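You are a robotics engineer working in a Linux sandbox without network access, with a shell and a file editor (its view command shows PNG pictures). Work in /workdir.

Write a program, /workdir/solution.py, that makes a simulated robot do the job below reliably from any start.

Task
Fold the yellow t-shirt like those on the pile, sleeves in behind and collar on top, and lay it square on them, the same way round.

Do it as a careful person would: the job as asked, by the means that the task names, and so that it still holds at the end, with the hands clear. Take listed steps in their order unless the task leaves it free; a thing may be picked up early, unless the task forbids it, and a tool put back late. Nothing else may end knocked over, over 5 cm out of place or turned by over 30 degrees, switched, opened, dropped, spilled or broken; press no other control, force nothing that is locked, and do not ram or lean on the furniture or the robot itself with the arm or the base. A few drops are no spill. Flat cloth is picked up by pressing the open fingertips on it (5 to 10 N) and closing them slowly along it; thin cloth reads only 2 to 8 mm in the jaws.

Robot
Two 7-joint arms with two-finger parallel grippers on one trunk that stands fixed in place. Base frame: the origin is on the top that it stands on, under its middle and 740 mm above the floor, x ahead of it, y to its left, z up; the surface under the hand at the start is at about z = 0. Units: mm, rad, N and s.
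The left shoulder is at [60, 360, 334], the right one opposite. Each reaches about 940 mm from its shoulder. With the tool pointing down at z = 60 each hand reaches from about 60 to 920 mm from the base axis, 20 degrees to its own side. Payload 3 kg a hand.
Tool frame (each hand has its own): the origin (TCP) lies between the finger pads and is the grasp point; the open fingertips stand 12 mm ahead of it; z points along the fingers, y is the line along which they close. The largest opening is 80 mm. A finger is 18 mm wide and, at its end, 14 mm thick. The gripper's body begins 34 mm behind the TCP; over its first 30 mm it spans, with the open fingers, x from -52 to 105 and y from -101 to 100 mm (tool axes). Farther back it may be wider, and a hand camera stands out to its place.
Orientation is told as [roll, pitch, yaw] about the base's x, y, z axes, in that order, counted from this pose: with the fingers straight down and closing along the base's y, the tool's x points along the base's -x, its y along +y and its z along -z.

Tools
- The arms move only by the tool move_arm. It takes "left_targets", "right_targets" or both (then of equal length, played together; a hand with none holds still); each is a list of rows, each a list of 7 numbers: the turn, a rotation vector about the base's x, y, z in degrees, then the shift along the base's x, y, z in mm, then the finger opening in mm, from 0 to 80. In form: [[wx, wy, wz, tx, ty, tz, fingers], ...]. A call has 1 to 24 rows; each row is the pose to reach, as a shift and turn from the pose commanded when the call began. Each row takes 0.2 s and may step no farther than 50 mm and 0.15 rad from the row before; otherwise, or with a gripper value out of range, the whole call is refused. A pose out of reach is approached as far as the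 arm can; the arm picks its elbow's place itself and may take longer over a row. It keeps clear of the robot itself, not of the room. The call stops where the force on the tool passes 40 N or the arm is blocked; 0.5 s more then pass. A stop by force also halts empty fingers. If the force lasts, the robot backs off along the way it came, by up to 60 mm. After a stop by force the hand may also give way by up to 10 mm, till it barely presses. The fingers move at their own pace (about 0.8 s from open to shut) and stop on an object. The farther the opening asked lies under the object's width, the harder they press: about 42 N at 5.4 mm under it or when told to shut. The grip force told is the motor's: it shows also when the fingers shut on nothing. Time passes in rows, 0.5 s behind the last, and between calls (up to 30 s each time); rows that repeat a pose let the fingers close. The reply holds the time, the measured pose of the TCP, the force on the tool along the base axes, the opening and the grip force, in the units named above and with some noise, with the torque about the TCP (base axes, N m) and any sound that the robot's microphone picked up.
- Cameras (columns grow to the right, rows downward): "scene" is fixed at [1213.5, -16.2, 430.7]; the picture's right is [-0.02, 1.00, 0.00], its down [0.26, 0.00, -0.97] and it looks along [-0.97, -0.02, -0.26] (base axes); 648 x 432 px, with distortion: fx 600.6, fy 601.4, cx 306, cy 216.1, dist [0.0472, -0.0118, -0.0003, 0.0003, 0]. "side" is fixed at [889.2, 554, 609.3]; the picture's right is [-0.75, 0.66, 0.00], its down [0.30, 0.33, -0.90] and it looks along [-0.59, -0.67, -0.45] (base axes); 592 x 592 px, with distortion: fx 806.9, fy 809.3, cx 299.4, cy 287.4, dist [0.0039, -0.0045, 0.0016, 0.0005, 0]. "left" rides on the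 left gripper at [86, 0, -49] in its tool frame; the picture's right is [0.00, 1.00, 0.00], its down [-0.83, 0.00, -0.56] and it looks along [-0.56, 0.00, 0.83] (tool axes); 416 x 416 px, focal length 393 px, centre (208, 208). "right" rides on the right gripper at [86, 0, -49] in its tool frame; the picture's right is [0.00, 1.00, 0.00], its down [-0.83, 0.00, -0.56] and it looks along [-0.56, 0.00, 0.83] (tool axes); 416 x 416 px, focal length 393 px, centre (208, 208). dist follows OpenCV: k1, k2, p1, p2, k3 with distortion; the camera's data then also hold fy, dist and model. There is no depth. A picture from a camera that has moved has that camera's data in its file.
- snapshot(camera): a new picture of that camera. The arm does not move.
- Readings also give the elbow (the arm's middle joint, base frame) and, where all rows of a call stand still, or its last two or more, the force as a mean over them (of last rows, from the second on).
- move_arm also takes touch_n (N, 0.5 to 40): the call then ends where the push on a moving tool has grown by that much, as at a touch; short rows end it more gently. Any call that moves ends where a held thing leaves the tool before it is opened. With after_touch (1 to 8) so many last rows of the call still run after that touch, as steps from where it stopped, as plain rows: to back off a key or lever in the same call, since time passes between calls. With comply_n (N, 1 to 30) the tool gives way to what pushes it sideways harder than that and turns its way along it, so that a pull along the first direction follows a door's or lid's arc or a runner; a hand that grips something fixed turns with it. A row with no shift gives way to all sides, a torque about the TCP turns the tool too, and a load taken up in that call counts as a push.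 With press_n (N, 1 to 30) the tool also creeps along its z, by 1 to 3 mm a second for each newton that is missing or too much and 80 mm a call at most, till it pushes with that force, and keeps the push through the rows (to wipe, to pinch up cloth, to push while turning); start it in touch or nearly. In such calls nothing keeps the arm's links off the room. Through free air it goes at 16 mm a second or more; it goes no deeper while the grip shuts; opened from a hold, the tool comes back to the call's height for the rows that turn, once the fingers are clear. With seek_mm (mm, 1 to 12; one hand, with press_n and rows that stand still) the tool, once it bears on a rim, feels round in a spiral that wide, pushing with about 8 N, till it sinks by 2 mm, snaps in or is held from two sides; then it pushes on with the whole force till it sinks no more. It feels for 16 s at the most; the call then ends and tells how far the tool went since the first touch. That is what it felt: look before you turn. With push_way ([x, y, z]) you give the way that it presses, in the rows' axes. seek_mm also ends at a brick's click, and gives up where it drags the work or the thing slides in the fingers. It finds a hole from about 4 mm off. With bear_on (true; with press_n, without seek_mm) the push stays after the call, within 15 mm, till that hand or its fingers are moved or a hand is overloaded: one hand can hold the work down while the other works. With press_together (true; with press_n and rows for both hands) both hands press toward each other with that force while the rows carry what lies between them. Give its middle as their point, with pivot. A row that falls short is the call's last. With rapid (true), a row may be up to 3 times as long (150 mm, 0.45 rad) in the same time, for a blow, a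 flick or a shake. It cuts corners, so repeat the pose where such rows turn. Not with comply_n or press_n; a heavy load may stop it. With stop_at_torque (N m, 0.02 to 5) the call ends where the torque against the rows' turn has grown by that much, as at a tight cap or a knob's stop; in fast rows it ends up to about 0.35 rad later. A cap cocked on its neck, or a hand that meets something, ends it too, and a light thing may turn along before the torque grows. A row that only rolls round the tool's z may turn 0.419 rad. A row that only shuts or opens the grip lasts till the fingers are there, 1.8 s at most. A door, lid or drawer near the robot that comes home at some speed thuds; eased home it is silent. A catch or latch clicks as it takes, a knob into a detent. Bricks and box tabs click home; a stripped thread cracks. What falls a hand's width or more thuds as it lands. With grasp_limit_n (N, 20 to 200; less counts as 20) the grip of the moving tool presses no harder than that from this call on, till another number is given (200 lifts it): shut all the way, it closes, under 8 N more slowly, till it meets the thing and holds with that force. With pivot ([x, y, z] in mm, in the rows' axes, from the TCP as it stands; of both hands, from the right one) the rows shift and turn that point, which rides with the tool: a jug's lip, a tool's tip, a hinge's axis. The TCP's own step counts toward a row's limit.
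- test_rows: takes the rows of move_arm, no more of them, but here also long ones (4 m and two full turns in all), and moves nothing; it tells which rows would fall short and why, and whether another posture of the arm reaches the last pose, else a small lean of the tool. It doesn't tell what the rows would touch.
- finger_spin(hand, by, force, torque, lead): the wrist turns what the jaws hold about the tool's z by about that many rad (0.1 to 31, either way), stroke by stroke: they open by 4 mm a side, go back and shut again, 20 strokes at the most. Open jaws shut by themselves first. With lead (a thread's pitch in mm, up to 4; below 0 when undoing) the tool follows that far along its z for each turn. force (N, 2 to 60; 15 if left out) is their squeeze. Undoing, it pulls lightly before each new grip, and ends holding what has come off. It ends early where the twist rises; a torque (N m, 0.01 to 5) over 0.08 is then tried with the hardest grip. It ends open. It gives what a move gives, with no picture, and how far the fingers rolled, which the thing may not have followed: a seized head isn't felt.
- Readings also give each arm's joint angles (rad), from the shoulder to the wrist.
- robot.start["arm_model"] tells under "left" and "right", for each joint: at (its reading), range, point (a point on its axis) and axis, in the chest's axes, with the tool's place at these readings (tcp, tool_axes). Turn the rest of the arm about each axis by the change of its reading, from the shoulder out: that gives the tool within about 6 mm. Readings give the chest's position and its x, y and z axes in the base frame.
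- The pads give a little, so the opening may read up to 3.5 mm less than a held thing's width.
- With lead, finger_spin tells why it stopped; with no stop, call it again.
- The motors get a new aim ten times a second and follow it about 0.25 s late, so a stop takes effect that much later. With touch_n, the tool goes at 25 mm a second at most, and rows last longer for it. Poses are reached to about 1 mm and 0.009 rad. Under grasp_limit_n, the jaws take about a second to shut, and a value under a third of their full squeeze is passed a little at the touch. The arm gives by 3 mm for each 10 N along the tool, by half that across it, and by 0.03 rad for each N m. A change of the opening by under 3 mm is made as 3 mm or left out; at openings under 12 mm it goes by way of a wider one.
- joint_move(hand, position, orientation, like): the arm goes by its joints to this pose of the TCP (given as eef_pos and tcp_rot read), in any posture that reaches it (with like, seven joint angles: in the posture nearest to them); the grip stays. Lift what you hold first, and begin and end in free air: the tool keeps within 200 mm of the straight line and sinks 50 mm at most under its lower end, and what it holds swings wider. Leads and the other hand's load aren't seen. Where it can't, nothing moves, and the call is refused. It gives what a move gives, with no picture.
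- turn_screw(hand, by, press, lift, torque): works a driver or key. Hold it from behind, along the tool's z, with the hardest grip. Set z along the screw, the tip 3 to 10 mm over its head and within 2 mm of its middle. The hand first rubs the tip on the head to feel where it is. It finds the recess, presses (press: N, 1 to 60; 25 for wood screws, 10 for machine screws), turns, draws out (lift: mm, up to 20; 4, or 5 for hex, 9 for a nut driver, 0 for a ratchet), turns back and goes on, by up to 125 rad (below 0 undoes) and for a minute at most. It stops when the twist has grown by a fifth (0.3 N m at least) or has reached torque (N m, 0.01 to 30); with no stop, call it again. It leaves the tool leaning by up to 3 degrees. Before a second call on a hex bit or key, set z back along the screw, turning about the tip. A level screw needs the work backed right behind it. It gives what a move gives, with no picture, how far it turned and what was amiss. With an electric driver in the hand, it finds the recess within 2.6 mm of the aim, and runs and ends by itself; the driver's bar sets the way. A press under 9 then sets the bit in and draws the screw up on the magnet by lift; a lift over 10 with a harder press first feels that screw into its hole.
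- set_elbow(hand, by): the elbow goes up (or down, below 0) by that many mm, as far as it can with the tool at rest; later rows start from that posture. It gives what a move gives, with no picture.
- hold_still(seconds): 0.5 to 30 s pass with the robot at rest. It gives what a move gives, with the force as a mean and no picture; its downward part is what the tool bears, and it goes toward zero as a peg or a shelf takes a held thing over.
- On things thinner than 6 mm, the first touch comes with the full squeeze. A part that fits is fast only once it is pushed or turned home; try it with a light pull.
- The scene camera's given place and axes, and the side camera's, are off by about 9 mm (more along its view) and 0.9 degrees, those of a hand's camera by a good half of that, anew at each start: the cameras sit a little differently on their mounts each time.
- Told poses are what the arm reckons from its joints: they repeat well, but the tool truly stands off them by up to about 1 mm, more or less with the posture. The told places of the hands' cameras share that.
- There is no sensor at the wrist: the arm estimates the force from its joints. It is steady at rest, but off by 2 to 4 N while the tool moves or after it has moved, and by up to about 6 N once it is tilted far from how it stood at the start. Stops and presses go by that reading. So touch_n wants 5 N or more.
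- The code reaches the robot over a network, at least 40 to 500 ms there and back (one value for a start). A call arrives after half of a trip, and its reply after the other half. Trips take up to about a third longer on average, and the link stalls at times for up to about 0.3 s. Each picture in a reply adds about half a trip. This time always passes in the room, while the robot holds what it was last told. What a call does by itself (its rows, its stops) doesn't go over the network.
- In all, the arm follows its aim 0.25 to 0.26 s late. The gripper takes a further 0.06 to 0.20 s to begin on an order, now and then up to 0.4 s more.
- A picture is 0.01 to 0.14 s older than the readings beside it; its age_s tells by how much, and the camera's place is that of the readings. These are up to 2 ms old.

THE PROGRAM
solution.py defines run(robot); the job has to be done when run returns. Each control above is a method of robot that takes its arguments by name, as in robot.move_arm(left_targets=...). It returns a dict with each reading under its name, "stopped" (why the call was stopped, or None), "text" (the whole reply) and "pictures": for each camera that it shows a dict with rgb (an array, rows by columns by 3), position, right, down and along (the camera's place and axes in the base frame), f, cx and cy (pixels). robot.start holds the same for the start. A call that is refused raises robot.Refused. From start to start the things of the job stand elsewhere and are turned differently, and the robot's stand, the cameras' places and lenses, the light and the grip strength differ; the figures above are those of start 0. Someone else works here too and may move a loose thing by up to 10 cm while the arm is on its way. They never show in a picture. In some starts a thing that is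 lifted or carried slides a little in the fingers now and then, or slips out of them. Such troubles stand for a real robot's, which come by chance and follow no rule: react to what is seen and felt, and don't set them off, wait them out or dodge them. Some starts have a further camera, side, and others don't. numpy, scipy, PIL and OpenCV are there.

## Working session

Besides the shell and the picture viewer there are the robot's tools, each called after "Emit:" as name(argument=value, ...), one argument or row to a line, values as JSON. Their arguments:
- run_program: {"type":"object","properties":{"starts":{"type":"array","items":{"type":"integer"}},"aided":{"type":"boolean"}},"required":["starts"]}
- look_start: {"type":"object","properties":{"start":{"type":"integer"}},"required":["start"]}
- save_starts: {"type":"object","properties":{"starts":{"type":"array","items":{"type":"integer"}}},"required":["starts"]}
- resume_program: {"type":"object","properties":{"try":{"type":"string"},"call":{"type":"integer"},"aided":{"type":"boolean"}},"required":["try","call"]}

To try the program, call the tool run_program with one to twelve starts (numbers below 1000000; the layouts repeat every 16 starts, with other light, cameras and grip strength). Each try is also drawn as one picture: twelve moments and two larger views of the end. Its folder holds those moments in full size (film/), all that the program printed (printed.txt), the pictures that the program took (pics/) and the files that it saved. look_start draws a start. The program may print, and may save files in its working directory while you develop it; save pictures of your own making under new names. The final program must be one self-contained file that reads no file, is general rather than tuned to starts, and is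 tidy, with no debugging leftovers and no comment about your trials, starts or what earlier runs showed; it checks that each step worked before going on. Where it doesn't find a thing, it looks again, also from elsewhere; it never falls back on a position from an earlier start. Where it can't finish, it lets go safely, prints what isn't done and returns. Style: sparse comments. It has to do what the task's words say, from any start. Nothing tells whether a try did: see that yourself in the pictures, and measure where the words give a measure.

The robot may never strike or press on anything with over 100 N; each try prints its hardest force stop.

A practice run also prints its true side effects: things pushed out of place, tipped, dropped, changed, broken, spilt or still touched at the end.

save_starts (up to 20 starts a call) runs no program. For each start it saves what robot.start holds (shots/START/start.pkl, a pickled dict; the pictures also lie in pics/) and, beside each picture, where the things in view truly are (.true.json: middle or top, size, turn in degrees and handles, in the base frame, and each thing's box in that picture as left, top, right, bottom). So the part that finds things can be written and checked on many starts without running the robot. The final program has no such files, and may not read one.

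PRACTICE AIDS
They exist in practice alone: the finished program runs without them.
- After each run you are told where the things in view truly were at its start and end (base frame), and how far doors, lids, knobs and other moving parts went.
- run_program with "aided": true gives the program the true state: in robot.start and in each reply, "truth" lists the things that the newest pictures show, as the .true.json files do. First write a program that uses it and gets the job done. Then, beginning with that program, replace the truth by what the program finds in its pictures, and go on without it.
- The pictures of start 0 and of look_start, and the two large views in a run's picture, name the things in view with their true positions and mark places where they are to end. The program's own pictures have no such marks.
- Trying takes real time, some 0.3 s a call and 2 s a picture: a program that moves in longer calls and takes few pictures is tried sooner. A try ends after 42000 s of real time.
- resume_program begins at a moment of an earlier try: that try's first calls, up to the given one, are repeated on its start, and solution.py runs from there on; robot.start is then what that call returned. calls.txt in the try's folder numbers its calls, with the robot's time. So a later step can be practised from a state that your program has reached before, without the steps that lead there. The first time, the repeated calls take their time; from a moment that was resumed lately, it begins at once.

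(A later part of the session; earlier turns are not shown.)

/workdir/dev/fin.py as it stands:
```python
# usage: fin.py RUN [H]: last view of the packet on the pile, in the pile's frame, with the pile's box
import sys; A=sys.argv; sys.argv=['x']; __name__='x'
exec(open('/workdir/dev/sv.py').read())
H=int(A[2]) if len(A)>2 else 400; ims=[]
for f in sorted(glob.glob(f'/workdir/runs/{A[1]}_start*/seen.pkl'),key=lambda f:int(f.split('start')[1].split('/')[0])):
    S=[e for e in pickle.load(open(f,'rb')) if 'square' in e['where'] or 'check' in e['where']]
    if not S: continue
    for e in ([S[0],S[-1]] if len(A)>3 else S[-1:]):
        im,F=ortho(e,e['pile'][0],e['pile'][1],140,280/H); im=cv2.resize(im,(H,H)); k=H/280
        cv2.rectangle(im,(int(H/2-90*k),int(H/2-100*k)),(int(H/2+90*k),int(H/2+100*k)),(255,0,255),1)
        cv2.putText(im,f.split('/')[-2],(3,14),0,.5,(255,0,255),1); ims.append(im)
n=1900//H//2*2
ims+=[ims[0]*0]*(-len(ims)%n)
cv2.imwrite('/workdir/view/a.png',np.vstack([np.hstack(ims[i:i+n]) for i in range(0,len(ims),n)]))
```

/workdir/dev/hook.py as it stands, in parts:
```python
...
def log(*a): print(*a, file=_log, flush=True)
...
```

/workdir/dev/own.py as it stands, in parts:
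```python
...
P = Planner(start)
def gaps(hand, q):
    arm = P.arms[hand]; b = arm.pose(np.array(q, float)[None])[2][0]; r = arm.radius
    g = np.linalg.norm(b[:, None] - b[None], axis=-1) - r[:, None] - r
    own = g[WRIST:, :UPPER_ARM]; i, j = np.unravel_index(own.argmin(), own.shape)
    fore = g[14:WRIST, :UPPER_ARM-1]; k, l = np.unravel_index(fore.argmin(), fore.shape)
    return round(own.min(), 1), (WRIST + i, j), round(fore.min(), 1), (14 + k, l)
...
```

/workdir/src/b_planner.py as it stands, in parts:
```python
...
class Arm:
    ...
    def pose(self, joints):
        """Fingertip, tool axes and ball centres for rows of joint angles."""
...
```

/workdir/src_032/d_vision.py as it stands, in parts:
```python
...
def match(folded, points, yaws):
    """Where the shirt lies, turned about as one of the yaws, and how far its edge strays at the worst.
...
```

```bash
cd /workdir; cat > dev/own2.py <<'EOF'
exec(open("/workdir/dev/own.py").read().split("if __name__")[0])
rows = []
for f in sorted(glob.glob("/workdir/runs/0*/log.txt")):
    head = ""
    for line in open(f):
        if line.startswith("#"): head = line
        m = re.match(r"\s+([lr]) \[.* q \[(.*)\]", line)
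        if m:
            q = np.array(m[2].split(), float); h = "left" if m[1] == "l" else "right"
            if len(q) == 7 and q[3] > 2.8:
                blocked = "robot's body" in head and (h + " hand") in head
                rows.append((gaps(h, q)[2], gaps(h, q)[3], gaps(h,q)[0], blocked, h, q, f.split("/")[3], head.split()[3:5]))
rows.sort(key=lambda r: r[0])
print(len(rows))
for r in rows:
    if r[0] < 50 or r[3]: print(float(r[0]), tuple(map(int, r[1])), float(r[2]), "BLOCK" if r[3] else "ok   ", r[4][0], r[5], r[6], r[7])
EOF
python3 dev/own2.py | cut -c1-170 | head -150
```

```text
2037
-3.7 (18, 4) 56.4 BLOCK r [ 0.26 -0.77 -1.25  3.03 -0.92  1.18 -0.5 ] 023_start924 ['square_up', 't=403.8']
-3.7 (18, 4) 56.4 BLOCK r [ 0.26 -0.77 -1.25  3.03 -0.92  1.18 -0.5 ] 023_start924 ['square_up', 't=404.8']
-3.7 (18, 4) 56.4 BLOCK r [ 0.26 -0.77 -1.25  3.03 -0.92  1.18 -0.5 ] 023_start924 ['square_up', 't=405.7']
-3.7 (18, 4) 56.4 BLOCK r [ 0.26 -0.77 -1.25  3.03 -0.92  1.18 -0.5 ] 023_start924 ['square_up', 't=406.7']
-3.7 (18, 4) 56.4 BLOCK r [ 0.26 -0.77 -1.25  3.03 -0.92  1.18 -0.5 ] 023_start924 ['square_up', 't=407.7']
-3.7 (18, 4) 56.4 BLOCK r [ 0.26 -0.77 -1.25  3.03 -0.92  1.18 -0.5 ] 023_start924 ['square_up', 't=408.6']
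-3.5 (18, 4) 61.0 BLOCK r [ 0.51 -0.74 -1.26  3.03 -0.91  1.17 -0.29] 023_start916 ['square_up', 't=393.2']
-3.5 (18, 4) 61.0 BLOCK r [ 0.51 -0.74 -1.26  3.03 -0.91  1.17 -0.29] 023_start916 ['square_up', 't=394.2']
-3.5 (18, 4) 61.0 BLOCK r [ 0.51 -0.74 -1.26  3.03 -0.91  1.17 -0.29] 023_start916 ['square_up', 't=395.3']
-3.5 (18, 4) 61.0 BLOCK r [ 0.51 -0.74 -1.26  3.03 -0.91  1.17 -0.29] 023_start916 ['square_up', 't=396.4']
-3.5 (18, 4) 61.0 BLOCK r [ 0.51 -0.74 -1.26  3.03 -0.91  1.17 -0.29] 023_start916 ['square_up', 't=397.4']
-3.5 (18, 4) 61.0 BLOCK r [ 0.51 -0.74 -1.26  3.03 -0.91  1.17 -0.29] 023_start916 ['square_up', 't=398.4']
-3.1 (18, 4) 52.2 BLOCK r [ 0.36 -0.78 -1.28  3.03 -0.89  1.23 -0.44] 023_start916 ['square_up', 't=376.8']
-3.1 (18, 4) 51.9 BLOCK r [ 0.36 -0.78 -1.28  3.03 -0.89  1.23 -0.45] 023_start916 ['square_up', 't=377.9']
-3.1 (18, 4) 51.9 BLOCK r [ 0.36 -0.78 -1.28  3.03 -0.89  1.23 -0.45] 023_start916 ['square_up', 't=378.9']
-3.1 (18, 4) 51.9 BLOCK r [ 0.36 -0.78 -1.28  3.03 -0.89  1.23 -0.45] 023_start916 ['square_up', 't=379.9']
-3.1 (18, 4) 51.9 BLOCK r [ 0.36 -0.78 -1.28  3.03 -0.89  1.23 -0.45] 023_start916 ['square_up', 't=381.0']
-3.1 (18, 4) 51.9 BLOCK r [ 0.36 -0.78 -1.28  3.03 -0.89  1.23 -0.45] 023_start916 ['square_up', 't=382.0']
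-2.0 (18, 4) 53.1 BLOCK r [ 0.46 -0.68 -1.25  3.03 -0.9   1.19 -0.22] 023_start923 ['square_up', 't=480.3']
-2.0 (18, 4) 53.1 BLOCK r [ 0.46 -0.68 -1.25  3.03 -0.9   1.19 -0.22] 023_start923 ['square_up', 't=481.1']
-2.0 (18, 4) 53.1 BLOCK r [ 0.46 -0.68 -1.25  3.03 -0.9   1.19 -0.22] 023_start923 ['square_up', 't=481.9']
-2.0 (18, 4) 53.1 BLOCK r [ 0.46 -0.68 -1.25  3.03 -0.9   1.19 -0.22] 023_start923 ['square_up', 't=482.6']
-2.0 (18, 4) 53.1 BLOCK r [ 0.46 -0.68 -1.25  3.03 -0.9   1.19 -0.22] 023_start923 ['square_up', 't=483.4']
-2.0 (18, 4) 53.1 BLOCK r [ 0.46 -0.68 -1.25  3.03 -0.9   1.19 -0.22] 023_start923 ['square_up', 't=484.2']
-0.4 (18, 4) 35.9 ok    l [ 0.02  0.04 -0.56  2.98 -1.95 -0.24 -0.24] 024_start328 ['lay_on_pile/perform', 't=446.3']
0.3 (18, 4) 63.1 ok    r [ 0.47 -0.98 -1.41  2.98 -0.89  1.34 -0.52] 023_start916 ['square_up', 't=391.5']
2.0 (18, 4) 100.4 ok    r [ 0.5  -0.34 -1.14  3.03 -0.94  0.5  -0.32] 023_start916 ['square_up', 't=435.5']
2.9 (18, 4) 76.1 ok    r [ 0.74 -0.45 -1.22  3.   -0.94  0.8  -3.12] 023_start919 ['square_up', 't=539.4']
3.1 (18, 4) 93.6 ok    r [ 0.88 -0.41 -1.23  3.   -0.93  0.64 -3.12] 023_start923 ['square_up', 't=402.8']
3.3 (18, 4) 58.0 ok    r [ 0.24 -0.93 -1.37  2.98 -0.88  1.31 -0.73] 023_start924 ['square_up', 't=402.5']
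3.5 (18, 4) 85.3 ok    r [ 0.42 -0.4  -1.14  3.01 -0.97  0.77 -0.23] 023_start923 ['square_up', 't=463.5']
4.0 (18, 4) 101.7 ok    r [ 0.45 -0.38 -1.19  3.   -0.95  0.65 -0.23] 023_start919 ['square_up', 't=580.0']
4.2 (18, 4) 84.2 ok    r [ 0.26 -0.36 -1.1   3.02 -0.97  0.65 -0.41] 023_start924 ['square_up', 't=434.0']
4.4 (18, 4) 102.7 ok    r [ 0.9  -0.4  -1.21  3.   -0.93  0.66  0.01] 023_start916 ['square_up', 't=459.6']
5.5 (18, 4) 83.1 ok    r [ 0.55 -0.21 -1.22  3.   -0.91  0.61 -0.22] 023_start923 ['square_up', 't=464.5']
6.4 (18, 4) 39.1 ok    l [ 0.04  0.04 -0.56  2.96 -2.   -0.25 -0.18] 016_start8 ['lay_on_pile/perform', 't=377.5']
6.4 (18, 4) 107.3 ok    r [ 0.59 -0.36 -1.18  3.   -0.93  0.58 -0.28] 023_start916 ['square_up', 't=423.3']
6.5 (18, 4) 70.3 ok    r [ 0.79 -0.44 -1.23  3.   -0.89  1.05  0.12] 023_start923 ['square_up', 't=456.7']
6.8 (18, 4) 103.5 ok    r [ 0.42 -0.32 -1.15  3.02 -0.9   0.44 -0.51] 023_start924 ['square_up', 't=483.2']
7.0 (18, 4) 93.9 ok    r [ 0.51 -0.33 -1.4   2.99 -0.79  0.69 -2.89] 023_start917 ['square_up', 't=444.9']
7.1 (18, 4) 92.4 ok    r [ 0.58 -0.28 -1.46  2.99 -0.75  0.64 -2.93] 023_start917 ['5', 'square_up/settle']
7.1 (18, 4) 105.5 ok    r [ 0.43 -0.37 -1.17  3.   -0.93  0.63 -0.22] 023_start919 ['square_up', 't=589.8']
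7.1 (18, 4) 108.1 ok    r [ 0.55 -0.35 -1.17  3.   -0.93  0.57 -0.27] 023_start923 ['square_up', 't=440.1']
7.2 (18, 4) 88.5 ok    r [ 0.7  -0.13 -1.22  3.02 -0.84  0.47 -0.15] 031_start948 ['7', 'square_up/slide']
7.3 (18, 4) 94.4 ok    r [ 0.55 -0.3  -1.44  2.99 -0.76  0.65 -2.92] 023_start917 ['5', 'square_up/settle']
7.4 (18, 4) 96.8 ok    r [ 0.59 -0.16 -1.27  3.   -0.85  0.46 -0.25] 023_start919 ['5', 'square_up/settle']
7.6 (18, 4) 83.3 ok    r [ 0.53 -0.2  -1.2   3.   -0.9   0.6  -0.24] 023_start923 ['5', 'square_up/settle']
7.6 (18, 4) 61.1 ok    r [ 0.76 -0.18 -1.26  3.01 -0.83  0.8   0.  ] 023_start924 ['5', 'square_up/settle']
7.9 (18, 4) 54.7 ok    r [ 0.31 -0.91 -1.38  2.98 -0.82  1.32 -0.71] 023_start916 ['square_up', 't=375.4']
8.3 (18, 4) 94.9 ok    r [ 0.48 -0.31 -1.19  3.   -0.9   0.45 -3.45] 023_start919 ['square_up', 't=548.4']
8.5 (18, 4) 71.2 ok    r [ 0.47 -0.9  -1.37  2.98 -0.82  1.26 -0.5 ] 023_start923 ['square_up', 't=455.1']
8.6 (18, 4) 110.5 ok    r [ 0.76 -0.28 -1.31  2.98 -0.86  0.37 -3.38] 023_start923 ['square_up', 't=404.1']
8.6 (18, 4) 63.6 ok    r [ 0.9  -0.24 -1.32  3.   -0.8   0.86  0.05] 023_start923 ['square_up', 't=457.8']
8.7 (18, 4) 115.1 ok    r [ 0.52 -0.26 -1.4   2.99 -0.77  0.5  -2.92] 023_start917 ['square_up', 't=406.8']
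8.7 (18, 4) 112.0 ok    r [ 0.78 -0.16 -1.61  2.99 -0.65  0.42 -3.  ] 023_start917 ['5', 'square_up']
8.7 (18, 4) 82.4 ok    r [ 0.55 -0.17 -1.21  3.   -0.88  0.58 -0.24] 023_start923 ['5', 'square_up/settle']
8.9 (18, 4) 80.7 ok    r [ 0.56 -0.13 -1.22  3.   -0.87  0.55 -0.25] 023_start923 ['5', 'square_up']
8.9 (18, 4) 62.4 ok    r [ 0.79 -0.14 -1.28  3.01 -0.8   0.75 -0.03] 023_start924 ['5', 'square_up/settle']
8.9 (18, 4) 80.3 ok    r [ 0.9  -0.18 -1.26  3.02 -0.79  0.52  0.  ] 031_start948 ['square_up/slide', 't=308.7']
9.1 (18, 4) 112.5 ok    r [ 0.75 -0.17 -1.6   2.99 -0.65  0.43 -2.99] 023_start917 ['5', 'square_up/settle']
9.2 (18, 4) 88.9 ok    r [ 0.65 -0.8  -1.31  2.97 -0.88  1.05 -3.36] 023_start919 ['square_up', 't=538.1']
9.4 (18, 4) 111.2 ok    r [ 0.57 -0.35 -1.18  2.99 -0.92  0.59 -0.25] 023_start923 ['square_up', 't=447.3']
9.4 (18, 4) 83.0 ok    r [ 0.56 -0.15 -1.2   3.   -0.88  0.56 -0.23] 023_start923 ['5', 'square_up/settle']
9.5 (18, 4) 117.8 ok    r [ 0.38 -0.44 -1.28  2.98 -0.87  0.7  -2.85] 023_start917 ['square_up', 't=405.7']
9.5 (18, 4) 111.5 ok    r [ 0.62 -0.22 -1.48  2.99 -0.71  0.48 -2.96] 023_start917 ['5', 'square_up/settle']
9.5 (18, 4) 62.1 ok    r [ 0.78 -0.15 -1.27  3.01 -0.8   0.77 -0.01] 023_start924 ['5', 'square_up/settle']
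9.5 (18, 4) 108.4 ok    r [ 0.46 -0.31 -1.16  3.   -0.91  0.48 -0.43] 023_start924 ['square_up', 't=470.1']
9.5 (18, 4) 81.2 ok    r [ 0.93 -0.16 -1.29  3.02 -0.76  0.5  -0.04] 031_start948 ['7', 'square_up/slide/settle']
9.6 (18, 4) 71.0 ok    r [ 0.86 -0.24 -1.29  3.   -0.81  0.62 -3.19] 023_start919 ['square_up', 't=540.6']
9.6 (18, 4) 92.7 ok    r [ 0.77 -0.13 -1.4   2.99 -0.76  0.32 -3.49] 023_start919 ['5', 'square_up/settle']
9.6 (18, 4) 59.0 ok    r [ 0.9  -0.19 -1.31  3.01 -0.77  0.82  0.04] 023_start923 ['5', 'square_up/settle']
9.7 (18, 4) 112.8 ok    r [ 0.69 -0.19 -1.53  2.99 -0.68  0.45 -2.97] 023_start917 ['5', 'square_up/settle']
9.8 (18, 4) 127.2 ok    r [ 0.77 -0.28 -1.29  2.98 -0.86  0.37 -0.28] 023_start916 ['square_up', 't=460.8']
9.8 (18, 4) 91.0 ok    r [ 0.65 -0.22 -1.51  2.99 -0.69  0.6  -2.97] 023_start917 ['5', 'square_up/settle']
10.0 (18, 4) 72.0 ok    r [ 0.9  -0.2  -1.31  3.   -0.79  0.58 -3.19] 023_start919 ['5', 'square_up/settle']
10.1 (18, 4) 104.3 ok    r [ 0.74 -0.17 -1.29  2.99 -0.83  0.43 -0.32] 023_start916 ['square_up', 't=425.3']
10.1 (18, 4) 94.7 ok    r [ 0.6  -0.25 -1.47  2.99 -0.71  0.61 -2.95] 023_start917 ['5', 'square_up/settle']
10.1 (18, 4) 91.4 ok    r [ 0.66 -0.22 -1.52  2.99 -0.68  0.6  -2.97] 023_start917 ['5', 'square_up']
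10.2 (18, 4) 113.2 ok    r [ 0.56 -0.24 -1.42  2.99 -0.74  0.5  -2.93] 023_start917 ['5', 'square_up/settle']
10.3 (18, 4) 93.4 ok    r [ 0.65 -0.23 -1.5   2.99 -0.69  0.6  -2.96] 023_start917 ['5', 'square_up/settle']
10.4 (18, 4) 57.9 ok    r [ 0.92 -0.18 -1.31  3.01 -0.76  0.81  0.05] 023_start923 ['5', 'square_up/settle']
10.4 (18, 4) 81.5 ok    r [ 0.57 -0.14 -1.21  3.   -0.86  0.56 -0.25] 023_start923 ['5', 'square_up/settle']
10.4 (18, 4) 68.9 ok    r [ 0.61 -0.38 -1.14  3.01 -0.89  0.98  0.04] 023_start924 ['square_up', 't=432.3']
10.5 (18, 4) 101.8 ok    r [ 0.58 -0.18 -1.27  2.99 -0.84  0.48 -0.26] 023_start919 ['square_up', 't=581.0']
10.6 (18, 4) 66.5 ok    r [ 0.76 -0.19 -1.26  3.   -0.82  0.81 -0.  ] 023_start924 ['5', 'square_up/settle']
10.6 (18, 4) 83.3 ok    r [ 0.38 -0.15 -1.13  3.   -0.92  0.51 -0.37] 023_start924 ['square_up', 't=435.2']
10.7 (18, 4) 94.8 ok    r [ 0.36 -0.48 -1.28  2.99 -0.83  0.86 -2.86] 023_start917 ['square_up', 't=443.8']
10.7 (18, 4) 92.6 ok    r [ 0.87 -0.38 -1.18  3.   -0.88  0.64 -3.15] 023_start923 ['square_up', 't=392.9']
10.7 (18, 4) 130.5 ok    r [ 0.74 -0.29 -1.34  2.96 -0.87  0.37 -0.33] 023_start924 ['square_up', 't=506.8']
10.8 (18, 4) 60.9 ok    r [ 0.81 -0.11 -1.29  3.01 -0.77  0.74 -0.04] 023_start924 ['5', 'square_up/settle']
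10.8 (18, 4) 87.6 ok    r [ 0.3  -0.33 -1.09  3.   -0.95  0.69 -0.35] 023_start924 ['square_up', 't=445.4']
11.0 (18, 4) 57.7 ok    r [ 0.33 -0.88 -1.37  2.98 -0.79  1.3  -0.66] 023_start923 ['square_up', 't=478.8']
11.1 (18, 4) 88.7 ok    r [ 0.43 -0.37 -1.11  3.   -0.93  0.78 -0.2 ] 023_start923 ['square_up', 't=470.9']
11.2 (18, 4) 66.7 ok    r [ 0.76 -0.2  -1.25  3.   -0.82  0.82 -0.  ] 023_start924 ['square_up', 't=422.1']
11.3 (18, 4) 95.7 ok    r [ 0.74 -0.15 -1.38  2.98 -0.78  0.35 -3.47] 023_start919 ['square_up', 't=549.4']
11.4 (18, 4) 100.4 ok    r [ 0.28 -0.14 -1.21  3.02 -0.8   0.41 -0.14] 031_start954 ['square_up/slide', 't=446.0']
11.5 (18, 4) 63.1 ok    r [ 0.81 -0.11 -1.28  3.01 -0.77  0.73 -0.03] 023_start924 ['5', 'square_up']
11.6 (18, 4) 77.4 ok    r [ 0.74 -0.41 -1.18  3.   -0.87  0.78 -3.14] 023_start919 ['square_up', 't=547.0']
11.7 (18, 4) 82.9 ok    r [ 0.39 -0.11 -1.14  3.   -0.9   0.47 -0.38] 023_start924 ['5', 'square_up/settle']
11.7 (18, 4) 121.4 ok    r [ 1.4  -0.08 -1.9   2.98 -0.56  0.16 -0.55] 023_start924 ['5', 'square_up/settle']
12.0 (18, 4) 104.4 ok    r [ 0.78 -0.13 -1.3   2.99 -0.8   0.4  -0.33] 023_start916 ['5', 'square_up/settle']
12.0 (18, 4) 93.9 ok    r [ 0.83 -0.09 -1.45  2.99 -0.7   0.29 -3.53] 023_start919 ['5', 'square_up/settle']
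12.0 (18, 4) 68.5 ok    r [ 0.64 -0.38 -1.16  3.   -0.88  1.    0.02] 023_start924 ['square_up', 't=420.9']
12.1 (18, 4) 116.7 ok    r [ 0.73 -0.18 -1.57  2.98 -0.66  0.44 -2.99] 023_start917 ['5', 'square_up/settle']
12.1 (18, 4) 114.2 ok    r [ 0.78 -0.16 -1.61  2.98 -0.64  0.44 -3.  ] 023_start917 ['5', 'square_up/settle']
12.2 (18, 4) 117.6 ok    r [ 0.66 -0.2  -1.51  2.98 -0.69  0.46 -2.96] 023_start917 ['5', 'square_up/settle']
12.3 (18, 4) 116.8 ok    r [ 0.59 -0.22 -1.44  2.98 -0.73  0.49 -2.93] 023_start917 ['5', 'square_up/settle']
12.3 (18, 4) 61.6 ok    r [ 0.82 -0.11 -1.28  3.01 -0.76  0.74 -0.04] 023_start924 ['5', 'square_up/settle']
12.4 (18, 4) 56.8 ok    r [ 0.94 -0.16 -1.32  3.01 -0.73  0.8   0.03] 023_start923 ['5', 'square_up']
12.4 (18, 4) 85.1 ok    r [ 0.39 -0.13 -1.13  3.   -0.9   0.48 -0.37] 023_start924 ['5', 'square_up/settle']
12.4 (18, 4) 82.1 ok    r [ 0.4  -0.09 -1.13  3.   -0.9   0.46 -0.36] 023_start924 ['5', 'square_up/settle']
12.5 (18, 4) 69.8 ok    r [ 0.81 -0.29 -1.48  3.01 -0.62  0.5   0.64] 023_start923 ['square_up/square_up/slide', 't=374.1']
12.6 (18, 4) 114.5 ok    r [ 0.82 -0.33 -1.21  2.99 -0.86  0.51 -0.03] 023_start919 ['square_up', 't=500.5']
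12.7 (18, 4) 90.0 ok    r [ 0.74 -0.39 -1.15  3.   -0.88  0.85 -0.04] 023_start924 ['square_up', 't=467.6']
12.8 (18, 4) 68.8 ok    r [ 0.96 -0.15 -1.35  3.   -0.73  0.56 -3.23] 023_start919 ['5', 'square_up/settle']
13.0 (18, 4) 106.9 ok    r [ 0.94 -0.11 -1.27  3.01 -0.76  0.35 -0.24] 023_start926 ['square_up/square_up/slide', 't=382.7']
13.0 (18, 4) 91.4 BLOCK l [ 0.33  0.02 -0.68  3.02 -1.22 -0.16 -0.97] 033_start952 ['lay_on_pile/perform/lift', 't=395.0']
13.1 (18, 4) 101.6 ok    r [ 0.64 -0.12 -1.31  2.99 -0.78  0.43 -0.3 ] 023_start919 ['5', 'square_up/settle']
13.1 (18, 4) 67.5 ok    r [ 0.96 -0.26 -1.63  3.   -0.56  0.48  0.59] 023_start923 ['7', 'square_up/square_up/slide/settle']
13.1 (18, 4) 71.0 ok    r [ 0.36 -0.83 -1.32  2.98 -0.8   1.19 -0.65] 023_start924 ['square_up', 't=419.0']
13.4 (18, 4) 113.0 ok    r [ 1.81 -0.08 -2.24  2.97 -0.62  0.18 -3.47] 023_start923 ['5', 'square_up/settle']
13.4 (18, 4) 113.0 BLOCK r [ 1.81 -0.08 -2.24  2.97 -0.62  0.18 -3.47] 023_start923 ['5', 'square_up/settle']
13.4 (18, 4) 113.0 BLOCK r [ 1.81 -0.08 -2.24  2.97 -0.62  0.18 -3.47] 023_start923 ['5', 'square_up/settle']
13.4 (18, 4) 113.0 BLOCK r [ 1.81 -0.08 -2.24  2.97 -0.62  0.18 -3.47] 023_start923 ['5', 'square_up/settle']
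13.5 (18, 4) 68.1 ok    r [ 0.96 -0.26 -1.62  3.   -0.56  0.48  0.59] 023_start923 ['7', 'square_up/square_up/slide/settle']
13.6 (18, 4) 83.6 ok    r [ 0.86 -0.2  -1.24  3.   -0.8   0.68 -0.09] 023_start924 ['5', 'square_up/settle']
13.6 (18, 4) 85.2 ok    r [ 0.87 -0.17 -1.24  3.   -0.8   0.64 -0.09] 023_start924 ['5', 'square_up/settle']
13.7 (18, 4) 90.2 BLOCK l [ 0.37  0.08 -0.71  3.   -1.24 -0.19 -0.82] 033_start1016 ['lay_on_pile/perform/lift', 't=368.7']
13.7 (18, 4) 90.2 BLOCK l [ 0.37  0.08 -0.71  3.   -1.24 -0.19 -0.82] 033_start1016 ['lay_on_pile/perform/lift', 't=369.6']
13.9 (18, 4) 105.1 ok    r [ 0.72 -0.15 -1.27  2.99 -0.8   0.43 -0.3 ] 023_start923 ['square_up', 't=441.0']
14.1 (18, 4) 81.8 ok    r [ 0.41 -0.06 -1.13  3.   -0.88  0.43 -0.38] 023_start924 ['5', 'square_up/settle']
14.1 (18, 4) 84.9 ok    r [ 0.89 -0.15 -1.26  3.   -0.78  0.62 -0.11] 023_start924 ['5', 'square_up/settle']
14.1 (18, 4) 128.0 ok    r [ 1.75 -0.09 -2.26  2.98 -0.58  0.13 -0.53] 023_start924 ['5', 'square_up/settle']
14.2 (18, 4) 128.4 ok    r [ 1.8  -0.1  -2.33  2.97 -0.65  0.13 -0.48] 023_start924 ['5', 'square_up/settle']
14.3 (18, 4) 90.6 ok    r [ 1.06 -0.18 -1.32  2.99 -0.76  0.48 -3.2 ] 023_start923 ['5', 'square_up/settle']
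14.3 (18, 4) 126.9 ok    r [ 1.5  -0.09 -2.    2.97 -0.56  0.17 -0.55] 023_start924 ['5', 'square_up/settle']
14.3 (18, 4) 126.9 BLOCK r [ 1.5  -0.09 -2.    2.97 -0.56  0.17 -0.55] 023_start924 ['5', 'square_up/settle']
14.4 (18, 4) 69.5 ok    r [ 0.89 -0.28 -1.56  3.   -0.58  0.5   0.6 ] 023_start923 ['7', 'square_up/square_up/slide/settle']
14.4 (18, 4) 69.4 ok    r [ 0.92 -0.27 -1.58  3.   -0.57  0.49  0.6 ] 023_start923 ['7', 'square_up/square_up/slide/settle']
14.4 (18, 4) 111.7 ok    r [ 1.8  -0.06 -2.21  2.98 -0.56  0.18 -3.51] 023_start923 ['5', 'square_up/settle']
14.5 (18, 4) 83.7 ok    r [ 0.96 -0.13 -1.3   3.01 -0.72  0.49 -0.04] 031_start948 ['7', 'square_up/slide/settle']
14.5 (18, 4) 83.7 ok    r [ 0.96 -0.13 -1.3   3.01 -0.72  0.49 -0.04] 031_start948 ['7', 'square_up/slide/settle']
14.7 (18, 4) 72.0 ok    r [ 0.99 -0.13 -1.36  3.   -0.7   0.53 -3.24] 023_start919 ['5', 'square_up/settle']
14.7 (18, 4) 84.9 ok    r [ 0.97 -0.12 -1.31  3.01 -0.71  0.48 -0.06] 031_start948 ['7', 'square_up/slide/settle']
14.7 (18, 4) 98.4 ok    r [ 0.61 -0.13 -1.16  3.02 -0.8   0.4  -0.22] 031_start955 ['square_up/slide', 't=352.4']
14.8 (18, 4) 105.3 ok    r [ 0.73 -0.14 -1.27  2.99 -0.79  0.42 -0.31] 023_start923 ['5', 'square_up/settle']
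14.8 (18, 4) 129.6 ok    r [ 1.63 -0.09 -2.13  2.97 -0.57  0.15 -0.54] 023_start924 ['5', 'square_up/settle']
14.8 (18, 4) 128.2 ok    r [ 1.85 -0.12 -2.39  2.96 -0.72  0.13 -0.42] 023_start924 ['5', 'square_up/settle']
14.9 (18, 4) 103.5 ok    r [ 0.81 -0.09 -1.31  2.99 -0.76  0.38 -0.35] 023_start916 ['5', 'square_up/settle']Traceback (most recent call last):
  File "/workdir/dev/own2.py", line 16, in <module>
    if r[0] < 50 or r[3]: print(float(r[0]), tuple(map(int, r[1])), float(r[2]), "BLOCK" if r[3] else "ok   ", r[4][0], r[5], r[6], r[7])
                          ~~~~~^^^^^^^^^^^^^^^^^^^^^^^^^^^^^^^^^^^^^^^^^^^^^^^^^^^^^^^^^^^^^^^^^^^^^^^^^^^^^^^^^^^^^^^^^^^^^^^^^^^^^^^^^^
BrokenPipeError: [Errno 32] Broken pipe
```

```bash
cd /workdir; cat dev/stage.py; echo -----; ls -t dev | head -12; echo; cat dev/p6.py; cat shots/8/pics/*scene*.true.json | head -60
```

```text
# usage: stage.py RUN starts H: per start: last strip, packet after half fold, packet before carry, packet on pile, all collar up
import sys; A=sys.argv; sys.argv=['x']; __name__='x'
exec(open('/workdir/dev/sv.py').read())
H=int(A[3]); cols=[]
for st in A[2].split(','):
    S=[e for e in pickle.load(open(f'/workdir/runs/{A[1]}_start{st}/seen.pkl','rb')) if e['colour']=='yellow']
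    L=[e for e in S if 'lay_on' in e['where']]; Q=[e for e in S if 'square' in e['where']]
    ims=[]
    for e in (L[:1]+L[-1:]+Q[:1]):
        v=View(e['picture'],80,e['error'])
        try: F=folded_shirt(v,'yellow',e['points'],e['z']).frame
        except Trouble: F=boxed(e['points'],0)
        im,_=ortho(e,F.origin,F.yaw,120,240/H); im=cv2.resize(im,(H,H)); k=H/240
        for v in (-90,90): cv2.line(im,(int(H/2+v*k),0),(int(H/2+v*k),12),(255,0,255),1)
        cv2.putText(im,f"{st} {np.ptp(F.local(e['points']),axis=0).round()}",(3,H-4),0,.45,(255,0,255),1); ims.append(im)
    ims+=[np.zeros((H,H,3),np.uint8)]*(3-len(ims))
    cols.append(np.vstack(ims))
cv2.imwrite('/workdir/view/a.png',np.hstack(cols))
-----
own2.py
own.py
pinch.py
inject.py
r1.py
slant.py
seq.py
meas.py
fin.py
hook.py
p5.py
t1.py

exec(open('/workdir/dev/off.py').read())
def dense(p,n=40): return np.vstack([a+(b-a)*np.arange(0,1,2/np.linalg.norm(b-a))[:,None] for a,b in zip(p,np.roll(p,-1,0))])
PACK=dense(np.array([(95,88),(95,-88),(-95,-88),(-95,88.)]))
for n,yaw in ((10,-25),(5,-22)):
    d,F,P=load(n); w=next(carries(Cloth(Frame((340,-140),yaw),PACK),P))
    c,above=d.planner.rehearse(key_rows(w),d.rest,70); print(n,c)
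    explain(d,[*rise(w.pinch[0])[-2::-1],*key_rows(w)][18:],first=d.planner.follow([*rise(w.pinch[0])[-2::-1],*key_rows(w)][:18],above)[0][-1])
d,F,P=load(0); j=Job(d.robot); j.planner.table,j.planner.pile=d.planner.table,d.planner.pile
c,way,above=j.best_way(side_folds(Cloth(Frame(F.origin+(150,0,0),F.yaw),dense(OUTLINE)),1))
q=j.planner.follow(rise(way.pinch[0])[-2::-1]+key_rows(way),above)[0][-1]
explain(d,parting({h:d.reached(h,q,80) for h in HANDS}),first=q)
{"time_s": 0.0, "things": [{"name": "yellow t-shirt", "centre": [263.0, -52.0, 2.0], "corners": [[501.0, 38.0, 2.0], [228.0, 197.0, 3.0], [104.0, -246.0, 3.0], [420.0, -252.0, 3.0]], "top_z": 8.0, "own_corners": [[501.0, 38.0, 2.0], [420.0, -252.0, 3.0], [104.0, -246.0, 3.0], [228.0, 197.0, 3.0]], "lies_open": 1.0, "neck": [90.0, -3.0, 2.0], "box": [192, 260, 468, 412]}, {"name": "folded t-shirt", "centre": [430.0, 268.0, 30.0], "size": [180.0, 199.0, 20.0], "yaw": 84.0, "tilt": 0, "foot_top_z": [20.0, 41.0], "box": [485, 318, 651, 408]}, {"name": "folded t-shirt", "centre": [425.0, 264.0, 10.0], "size": [180.0, 199.0, 20.0], "yaw": 81.0, "tilt": 0, "foot_top_z": [-2.0, 22.0], "box": [480, 334, 638, 417]}]}
```

```bash
cd /workdir; cat dev/off.py; cat dev/p5.py; nproc; grep -h "COST" runs/033_start*/log.txt | tr '\n' ' '
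```

```text
import pickle,sys,time,glob
exec("".join(open(f).read() for f in sorted(glob.glob('/workdir/src/*.py'))))
L=pickle.load(open('/workdir/data/layouts.pkl','rb'))
class FakeRobot:
    def __init__(s,n): s.start=pickle.load(open(f'/workdir/shots/{n}/start.pkl','rb'))
def load(n):
    d=Driver(FakeRobot(n)); (to,ty,th),(fo,fy),(po,py)=L[n]
    d.planner.table=Box(Frame(to,ty),th,0); d.planner.pile=Box(Frame(po,py),np.array([100,90.]),41.)
    return d,Frame(fo,fy).moved(200),Frame(po,py)
def best(d,ways,limit=60):
    b=(np.inf,None)
    for i,w in enumerate(ways):
        c,q=d.planner.rehearse(key_rows(w),d.rest,limit)
        if c<limit: limit,b=c,(round(float(c),1),i)
    return b
def explain(d,rows,sw=(0,0),first=None):
    P=d.planner
    q,c=P.posture(rows[0],d.rest,dict(zip(HANDS,sw))) if first is None else (first,0)
    for i,row in enumerate(rows):
        if i or first is not None: q,c=P.solve(row,q)
        s=f"{i:2d} c{c:6.1f}"
        B={h:P.arms[h].pose(q[h][None]) for h in HANDS}
        for h in row:
            tip,rot,b=B[h]
            cr=P.crowding(h,b,B[other(h)][2])[0]
            s+=f" |{h[0]} {np.round(row[h].tip).astype(int)} e{np.linalg.norm(tip[0]-row[h].tip):3.0f} r{np.round(Rotation.from_matrix(row[h].rot.T@rot[0]).as_rotvec(degrees=True)).astype(int)} q{np.round(q[h],1)} sw{P.arms[h].swivel(b)[0]:.0f} cr{(cr**2).sum():.1f}@{cr.argmax()}"
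        print(s)
np.set_printoptions(linewidth=250,suppress=True)
exec(open('/workdir/dev/off.py').read())
for n in range(16):
    d,F,P=load(n); j=Job(d.robot); j.planner.table,j.planner.pile=d.planner.table,d.planner.pile
    W=list(pats(P,54)); t=time.process_time()
    c,rows,above=j.best_way(W,sparse_rows,15)
    k=[i for i,w in enumerate(W) if w is rows]
    goal=P; here=Frame(P.at(12,-10),P.yaw+8)
    c2=j.best_way(slides(j.planner.arms,here,goal,((0,0),),57),sparse_rows,15)[0]
    print(n,np.round(P.origin[:2]),round(P.yaw),round(c,1),k and list(itertools.product((0,20,35),HANDS,(0,180,90,-90)))[k[0]],f"{time.process_time()-t:.0f}s", 'slide',round(c2,1), rows and np.round(above[list(rows[0])[0]],2))
2
COST 3.1 COST 0.7 COST 2.2 COST 3.6 COST 2.6 COST 1.5 COST 1.2 COST 2.1 COST 0.8 COST 2.9 COST 0.8 COST 1.3 COST 7.1 COST 1.3 COST 1.5 COST 3.2 COST 0.7 COST 0.5 COST 4.0 COST 2.3 COST 1.4 COST 0.8 COST 1.8 COST 1.8 COST 2.5 COST 1.3 COST 2.1 COST 2.0 COST 2.1 COST 1.1 COST 2.7 COST 9.4 COST 4.9 COST 1.9 COST 1.7 COST 2.4 COST 0.7 COST 0.5 COST 5.6 COST 3.8 COST 3.0 COST 0.7 COST 1.3 COST 3.5 COST 1.9 COST 2.0 COST 1.2 COST 18.2 
```

```bash
cd /workdir; cat > dev/own3.py <<'EOF'
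exec(open("/workdir/dev/own.py").read().split("if __name__")[0])
def G(hand, q):
    arm = P.arms[hand]; b = arm.pose(np.array(q, float)[None])[2][0]; r = arm.radius
    return (np.linalg.norm(b[:, None] - b[None], axis=-1) - r[:, None] - r)[14:, :10]
B, K = {}, {}
for f in sorted(glob.glob("/workdir/runs/0*/log.txt")):
    head = ""
    for line in open(f):
        if line.startswith("#"): head = line
        m = re.match(r"\s+([lr]) \[.* q \[(.*)\]", line)
        if m:
            q = tuple(map(float, m[2].split())); h = "left" if m[1] == "l" else "right"
            if len(q) == 7 and q[3] > 2.8:
                (B if "robot's body" in head and (h + " hand") in head else K)[(h, q)] = f.split("/")[3] + " " + head[:150]
K = [k for k in K if k not in B]
GK = np.array([G(*k) for k in K]); lo = np.percentile(GK, 0.3, axis=0)
for k in B:
    g = G(*k); rank = (GK < g).sum(0); rank[g > 60] = 9999
    o = np.argsort(rank.ravel())[:4]
    print(k[0][0], k[1], [(14 + int(i) // 10, int(i) % 10, int(g.ravel()[i]), int(rank.ravel()[i])) for i in o], B[k][:14])
EOF
python3 dev/own3.py
```

```text
r (0.36, -0.78, -1.28, 3.03, -0.89, 1.23, -0.44) [(15, 4, 57, 0), (16, 4, 22, 0), (18, 4, -3, 0), (17, 4, 2, 0)] 023_start916 #
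r (0.36, -0.78, -1.28, 3.03, -0.89, 1.23, -0.45) [(15, 4, 57, 0), (16, 4, 22, 0), (18, 4, -3, 0), (17, 4, 2, 0)] 023_start916 #
r (0.51, -0.74, -1.26, 3.03, -0.91, 1.17, -0.29) [(15, 4, 57, 0), (16, 4, 22, 0), (18, 4, -3, 0), (17, 4, 2, 0)] 023_start916 #
r (1.75, -0.06, -2.13, 2.98, -0.53, 0.2, -0.46) [(18, 4, 15, 124), (17, 4, 20, 125), (19, 4, 23, 139), (16, 4, 39, 200)] 023_start916 #
r (1.74, -0.06, -2.13, 2.98, -0.53, 0.2, -0.46) [(18, 4, 15, 124), (17, 4, 20, 125), (19, 4, 23, 139), (16, 4, 39, 200)] 023_start916 #
r (1.81, -0.08, -2.24, 2.97, -0.62, 0.18, -3.47) [(18, 4, 13, 95), (17, 4, 18, 100), (19, 4, 23, 142), (16, 4, 41, 233)] 023_start923 #
r (0.46, -0.68, -1.25, 3.03, -0.9, 1.19, -0.22) [(15, 4, 57, 0), (16, 4, 23, 0), (18, 4, -1, 0), (17, 4, 3, 0)] 023_start923 #
r (0.26, -0.77, -1.25, 3.03, -0.92, 1.18, -0.5) [(15, 4, 57, 0), (16, 4, 22, 0), (18, 4, -3, 0), (17, 4, 2, 0)] 023_start924 #
r (1.5, -0.09, -2.0, 2.97, -0.56, 0.17, -0.55) [(18, 4, 14, 104), (17, 4, 19, 105), (19, 4, 22, 128), (16, 4, 37, 170)] 023_start924 #
l (0.33, 0.1, -0.66, 2.99, -1.24, -0.19, -0.74) [(16, 8, 56, 0), (18, 5, 31, 0), (19, 2, 42, 0), (19, 5, 45, 0)] 033_start1016 
l (0.35, 0.09, -0.69, 3.0, -1.22, -0.2, -0.77) [(16, 8, 55, 0), (18, 5, 29, 0), (19, 2, 40, 0), (19, 5, 42, 0)] 033_start1016 
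l (0.37, 0.08, -0.71, 3.0, -1.24, -0.19, -0.82) [(16, 8, 55, 0), (18, 5, 28, 0), (19, 2, 41, 0), (19, 5, 41, 0)] 033_start1016 
l (0.32, 0.03, -0.66, 3.02, -1.2, -0.16, -0.98) [(16, 5, 59, 0), (16, 8, 52, 0), (19, 2, 40, 0), (19, 5, 36, 0)] 033_start1016 
l (0.33, 0.03, -0.67, 3.02, -1.2, -0.16, -0.99) [(16, 5, 59, 0), (16, 8, 52, 0), (19, 2, 40, 0), (19, 5, 36, 0)] 033_start1016 
l (0.33, 0.11, -0.66, 2.99, -1.23, -0.2, -0.74) [(16, 8, 57, 0), (18, 5, 32, 0), (19, 2, 41, 0), (19, 5, 45, 0)] 033_start952 #
l (0.29, 0.08, -0.63, 2.99, -1.26, -0.18, -0.73) [(16, 8, 56, 0), (18, 5, 31, 0), (19, 2, 43, 0), (19, 5, 44, 0)] 033_start952 #
l (0.35, 0.04, -0.69, 3.02, -1.17, -0.17, -0.92) [(16, 8, 53, 0), (18, 5, 25, 0), (19, 2, 40, 0), (19, 5, 38, 0)] 033_start952 #
l (0.34, 0.04, -0.68, 3.03, -1.17, -0.17, -0.92) [(16, 5, 58, 0), (16, 8, 51, 0), (15, 8, 56, 0), (19, 5, 35, 0)] 033_start952 #
l (0.33, 0.02, -0.68, 3.02, -1.22, -0.16, -0.97) [(16, 5, 59, 0), (16, 8, 51, 0), (19, 2, 41, 0), (19, 5, 36, 0)] 033_start952 #
l (-0.85, 0.0, 0.39, 2.92, -1.79, -0.26, -0.5) [(17, 7, 50, 0), (16, 7, 52, 1), (17, 6, 51, 1), (18, 6, 48, 1)] 033_start952 #
```

```bash
cd /workdir; cat >> dev/own3.py <<'EOF'
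print()
np.set_printoptions(linewidth=200, suppress=True)
print("min over ok"); print(GK.min(0)[:8].round())
print("1% over ok"); print(np.percentile(GK, 1, axis=0)[:8].round())
for k in list(B)[9:10] + list(B)[3:4]: print(k); print(G(*k)[:8].round())
EOF
python3 dev/own3.py | tail -n 38; python3 dev/fin.py 033 450
```

```text
l (-0.85, 0.0, 0.39, 2.92, -1.79, -0.26, -0.5) [(17, 7, 50, 0), (16, 7, 52, 1), (17, 6, 51, 1), (18, 6, 48, 1)] 033_start952 #

min over ok
[[323. 271. 237. 193. 109. 146. 112.  76.  66.  60.]
 [269. 219. 189. 147.  59. 103.  77.  57.  58.  74.]
 [246. 196. 165. 112.  27.  66.  57.  46.  58.  96.]
 [210. 163. 124.  73.   6.  43.  35.  50.  82. 133.]
 [162. 121.  84.  46.  -0.  37.  29.  68. 116. 173.]
 [107.  73.  55.  36.  10.  47.  38.  91. 148. 208.]
 [107.  76.  75.  78.  33.  92.  39.  96. 175. 228.]
 [192. 148. 129. 100.  39.  46.  46.  57. 100. 151.]]
1% over ok
[[344. 289. 247. 196. 111. 150. 139.  99.  70.  63.]
 [290. 236. 199. 153.  62. 108. 102.  75.  63.  78.]
 [262. 209. 174. 121.  30.  74.  95.  78.  65. 100.]
 [226. 176. 143.  91.  12.  53.  84.  85.  91. 140.]
 [180. 136. 109.  68.   7.  49.  81. 101. 123. 178.]
 [129.  92.  80.  56.  15.  58.  86. 120. 154. 212.]
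 [120.  86.  85.  86.  36. 101.  89. 124. 180. 232.]
 [217. 183. 176. 148. 113. 101.  90. 103. 137. 178.]]
('left', (0.33, 0.1, -0.66, 2.99, -1.24, -0.19, -0.74))
[[376. 314. 266. 206. 133. 153. 190. 135.  73.  65.]
 [318. 257. 211. 155.  86. 110. 151. 106.  63.  78.]
 [268. 207. 161. 106.  48.  66. 107.  73.  57.  94.]
 [220. 159. 115.  65.  25.  38.  81.  66.  79. 131.]
 [169. 111.  73.  36.  19.  32.  75.  81. 113. 171.]
 [118.  67.  42.  27.  29.  45.  87. 107. 147. 207.]
 [167. 125. 111.  97.  74. 108. 157. 164. 184. 234.]
 [234. 190. 169. 144. 124. 139. 172. 169. 181. 222.]]
('right', (1.75, -0.06, -2.13, 2.98, -0.53, 0.2, -0.46))
[[383. 320. 270. 209. 122. 155. 201. 144.  74.  66.]
 [328. 267. 220. 163.  74. 116. 171. 123.  70.  84.]
 [292. 232. 188. 135.  39.  95. 159. 121.  85. 116.]
 [256. 199. 159. 114.  20.  88. 158. 133. 116. 159.]
 [212. 160. 128.  95.  15.  86. 157. 147. 147. 196.]
 [164. 118.  99.  81.  23.  89. 158. 160. 173. 227.]
 [180. 137. 121. 104.  56. 111. 174. 175. 185. 236.]
 [269. 231. 217. 197. 130. 195. 262. 251. 241. 279.]]
```

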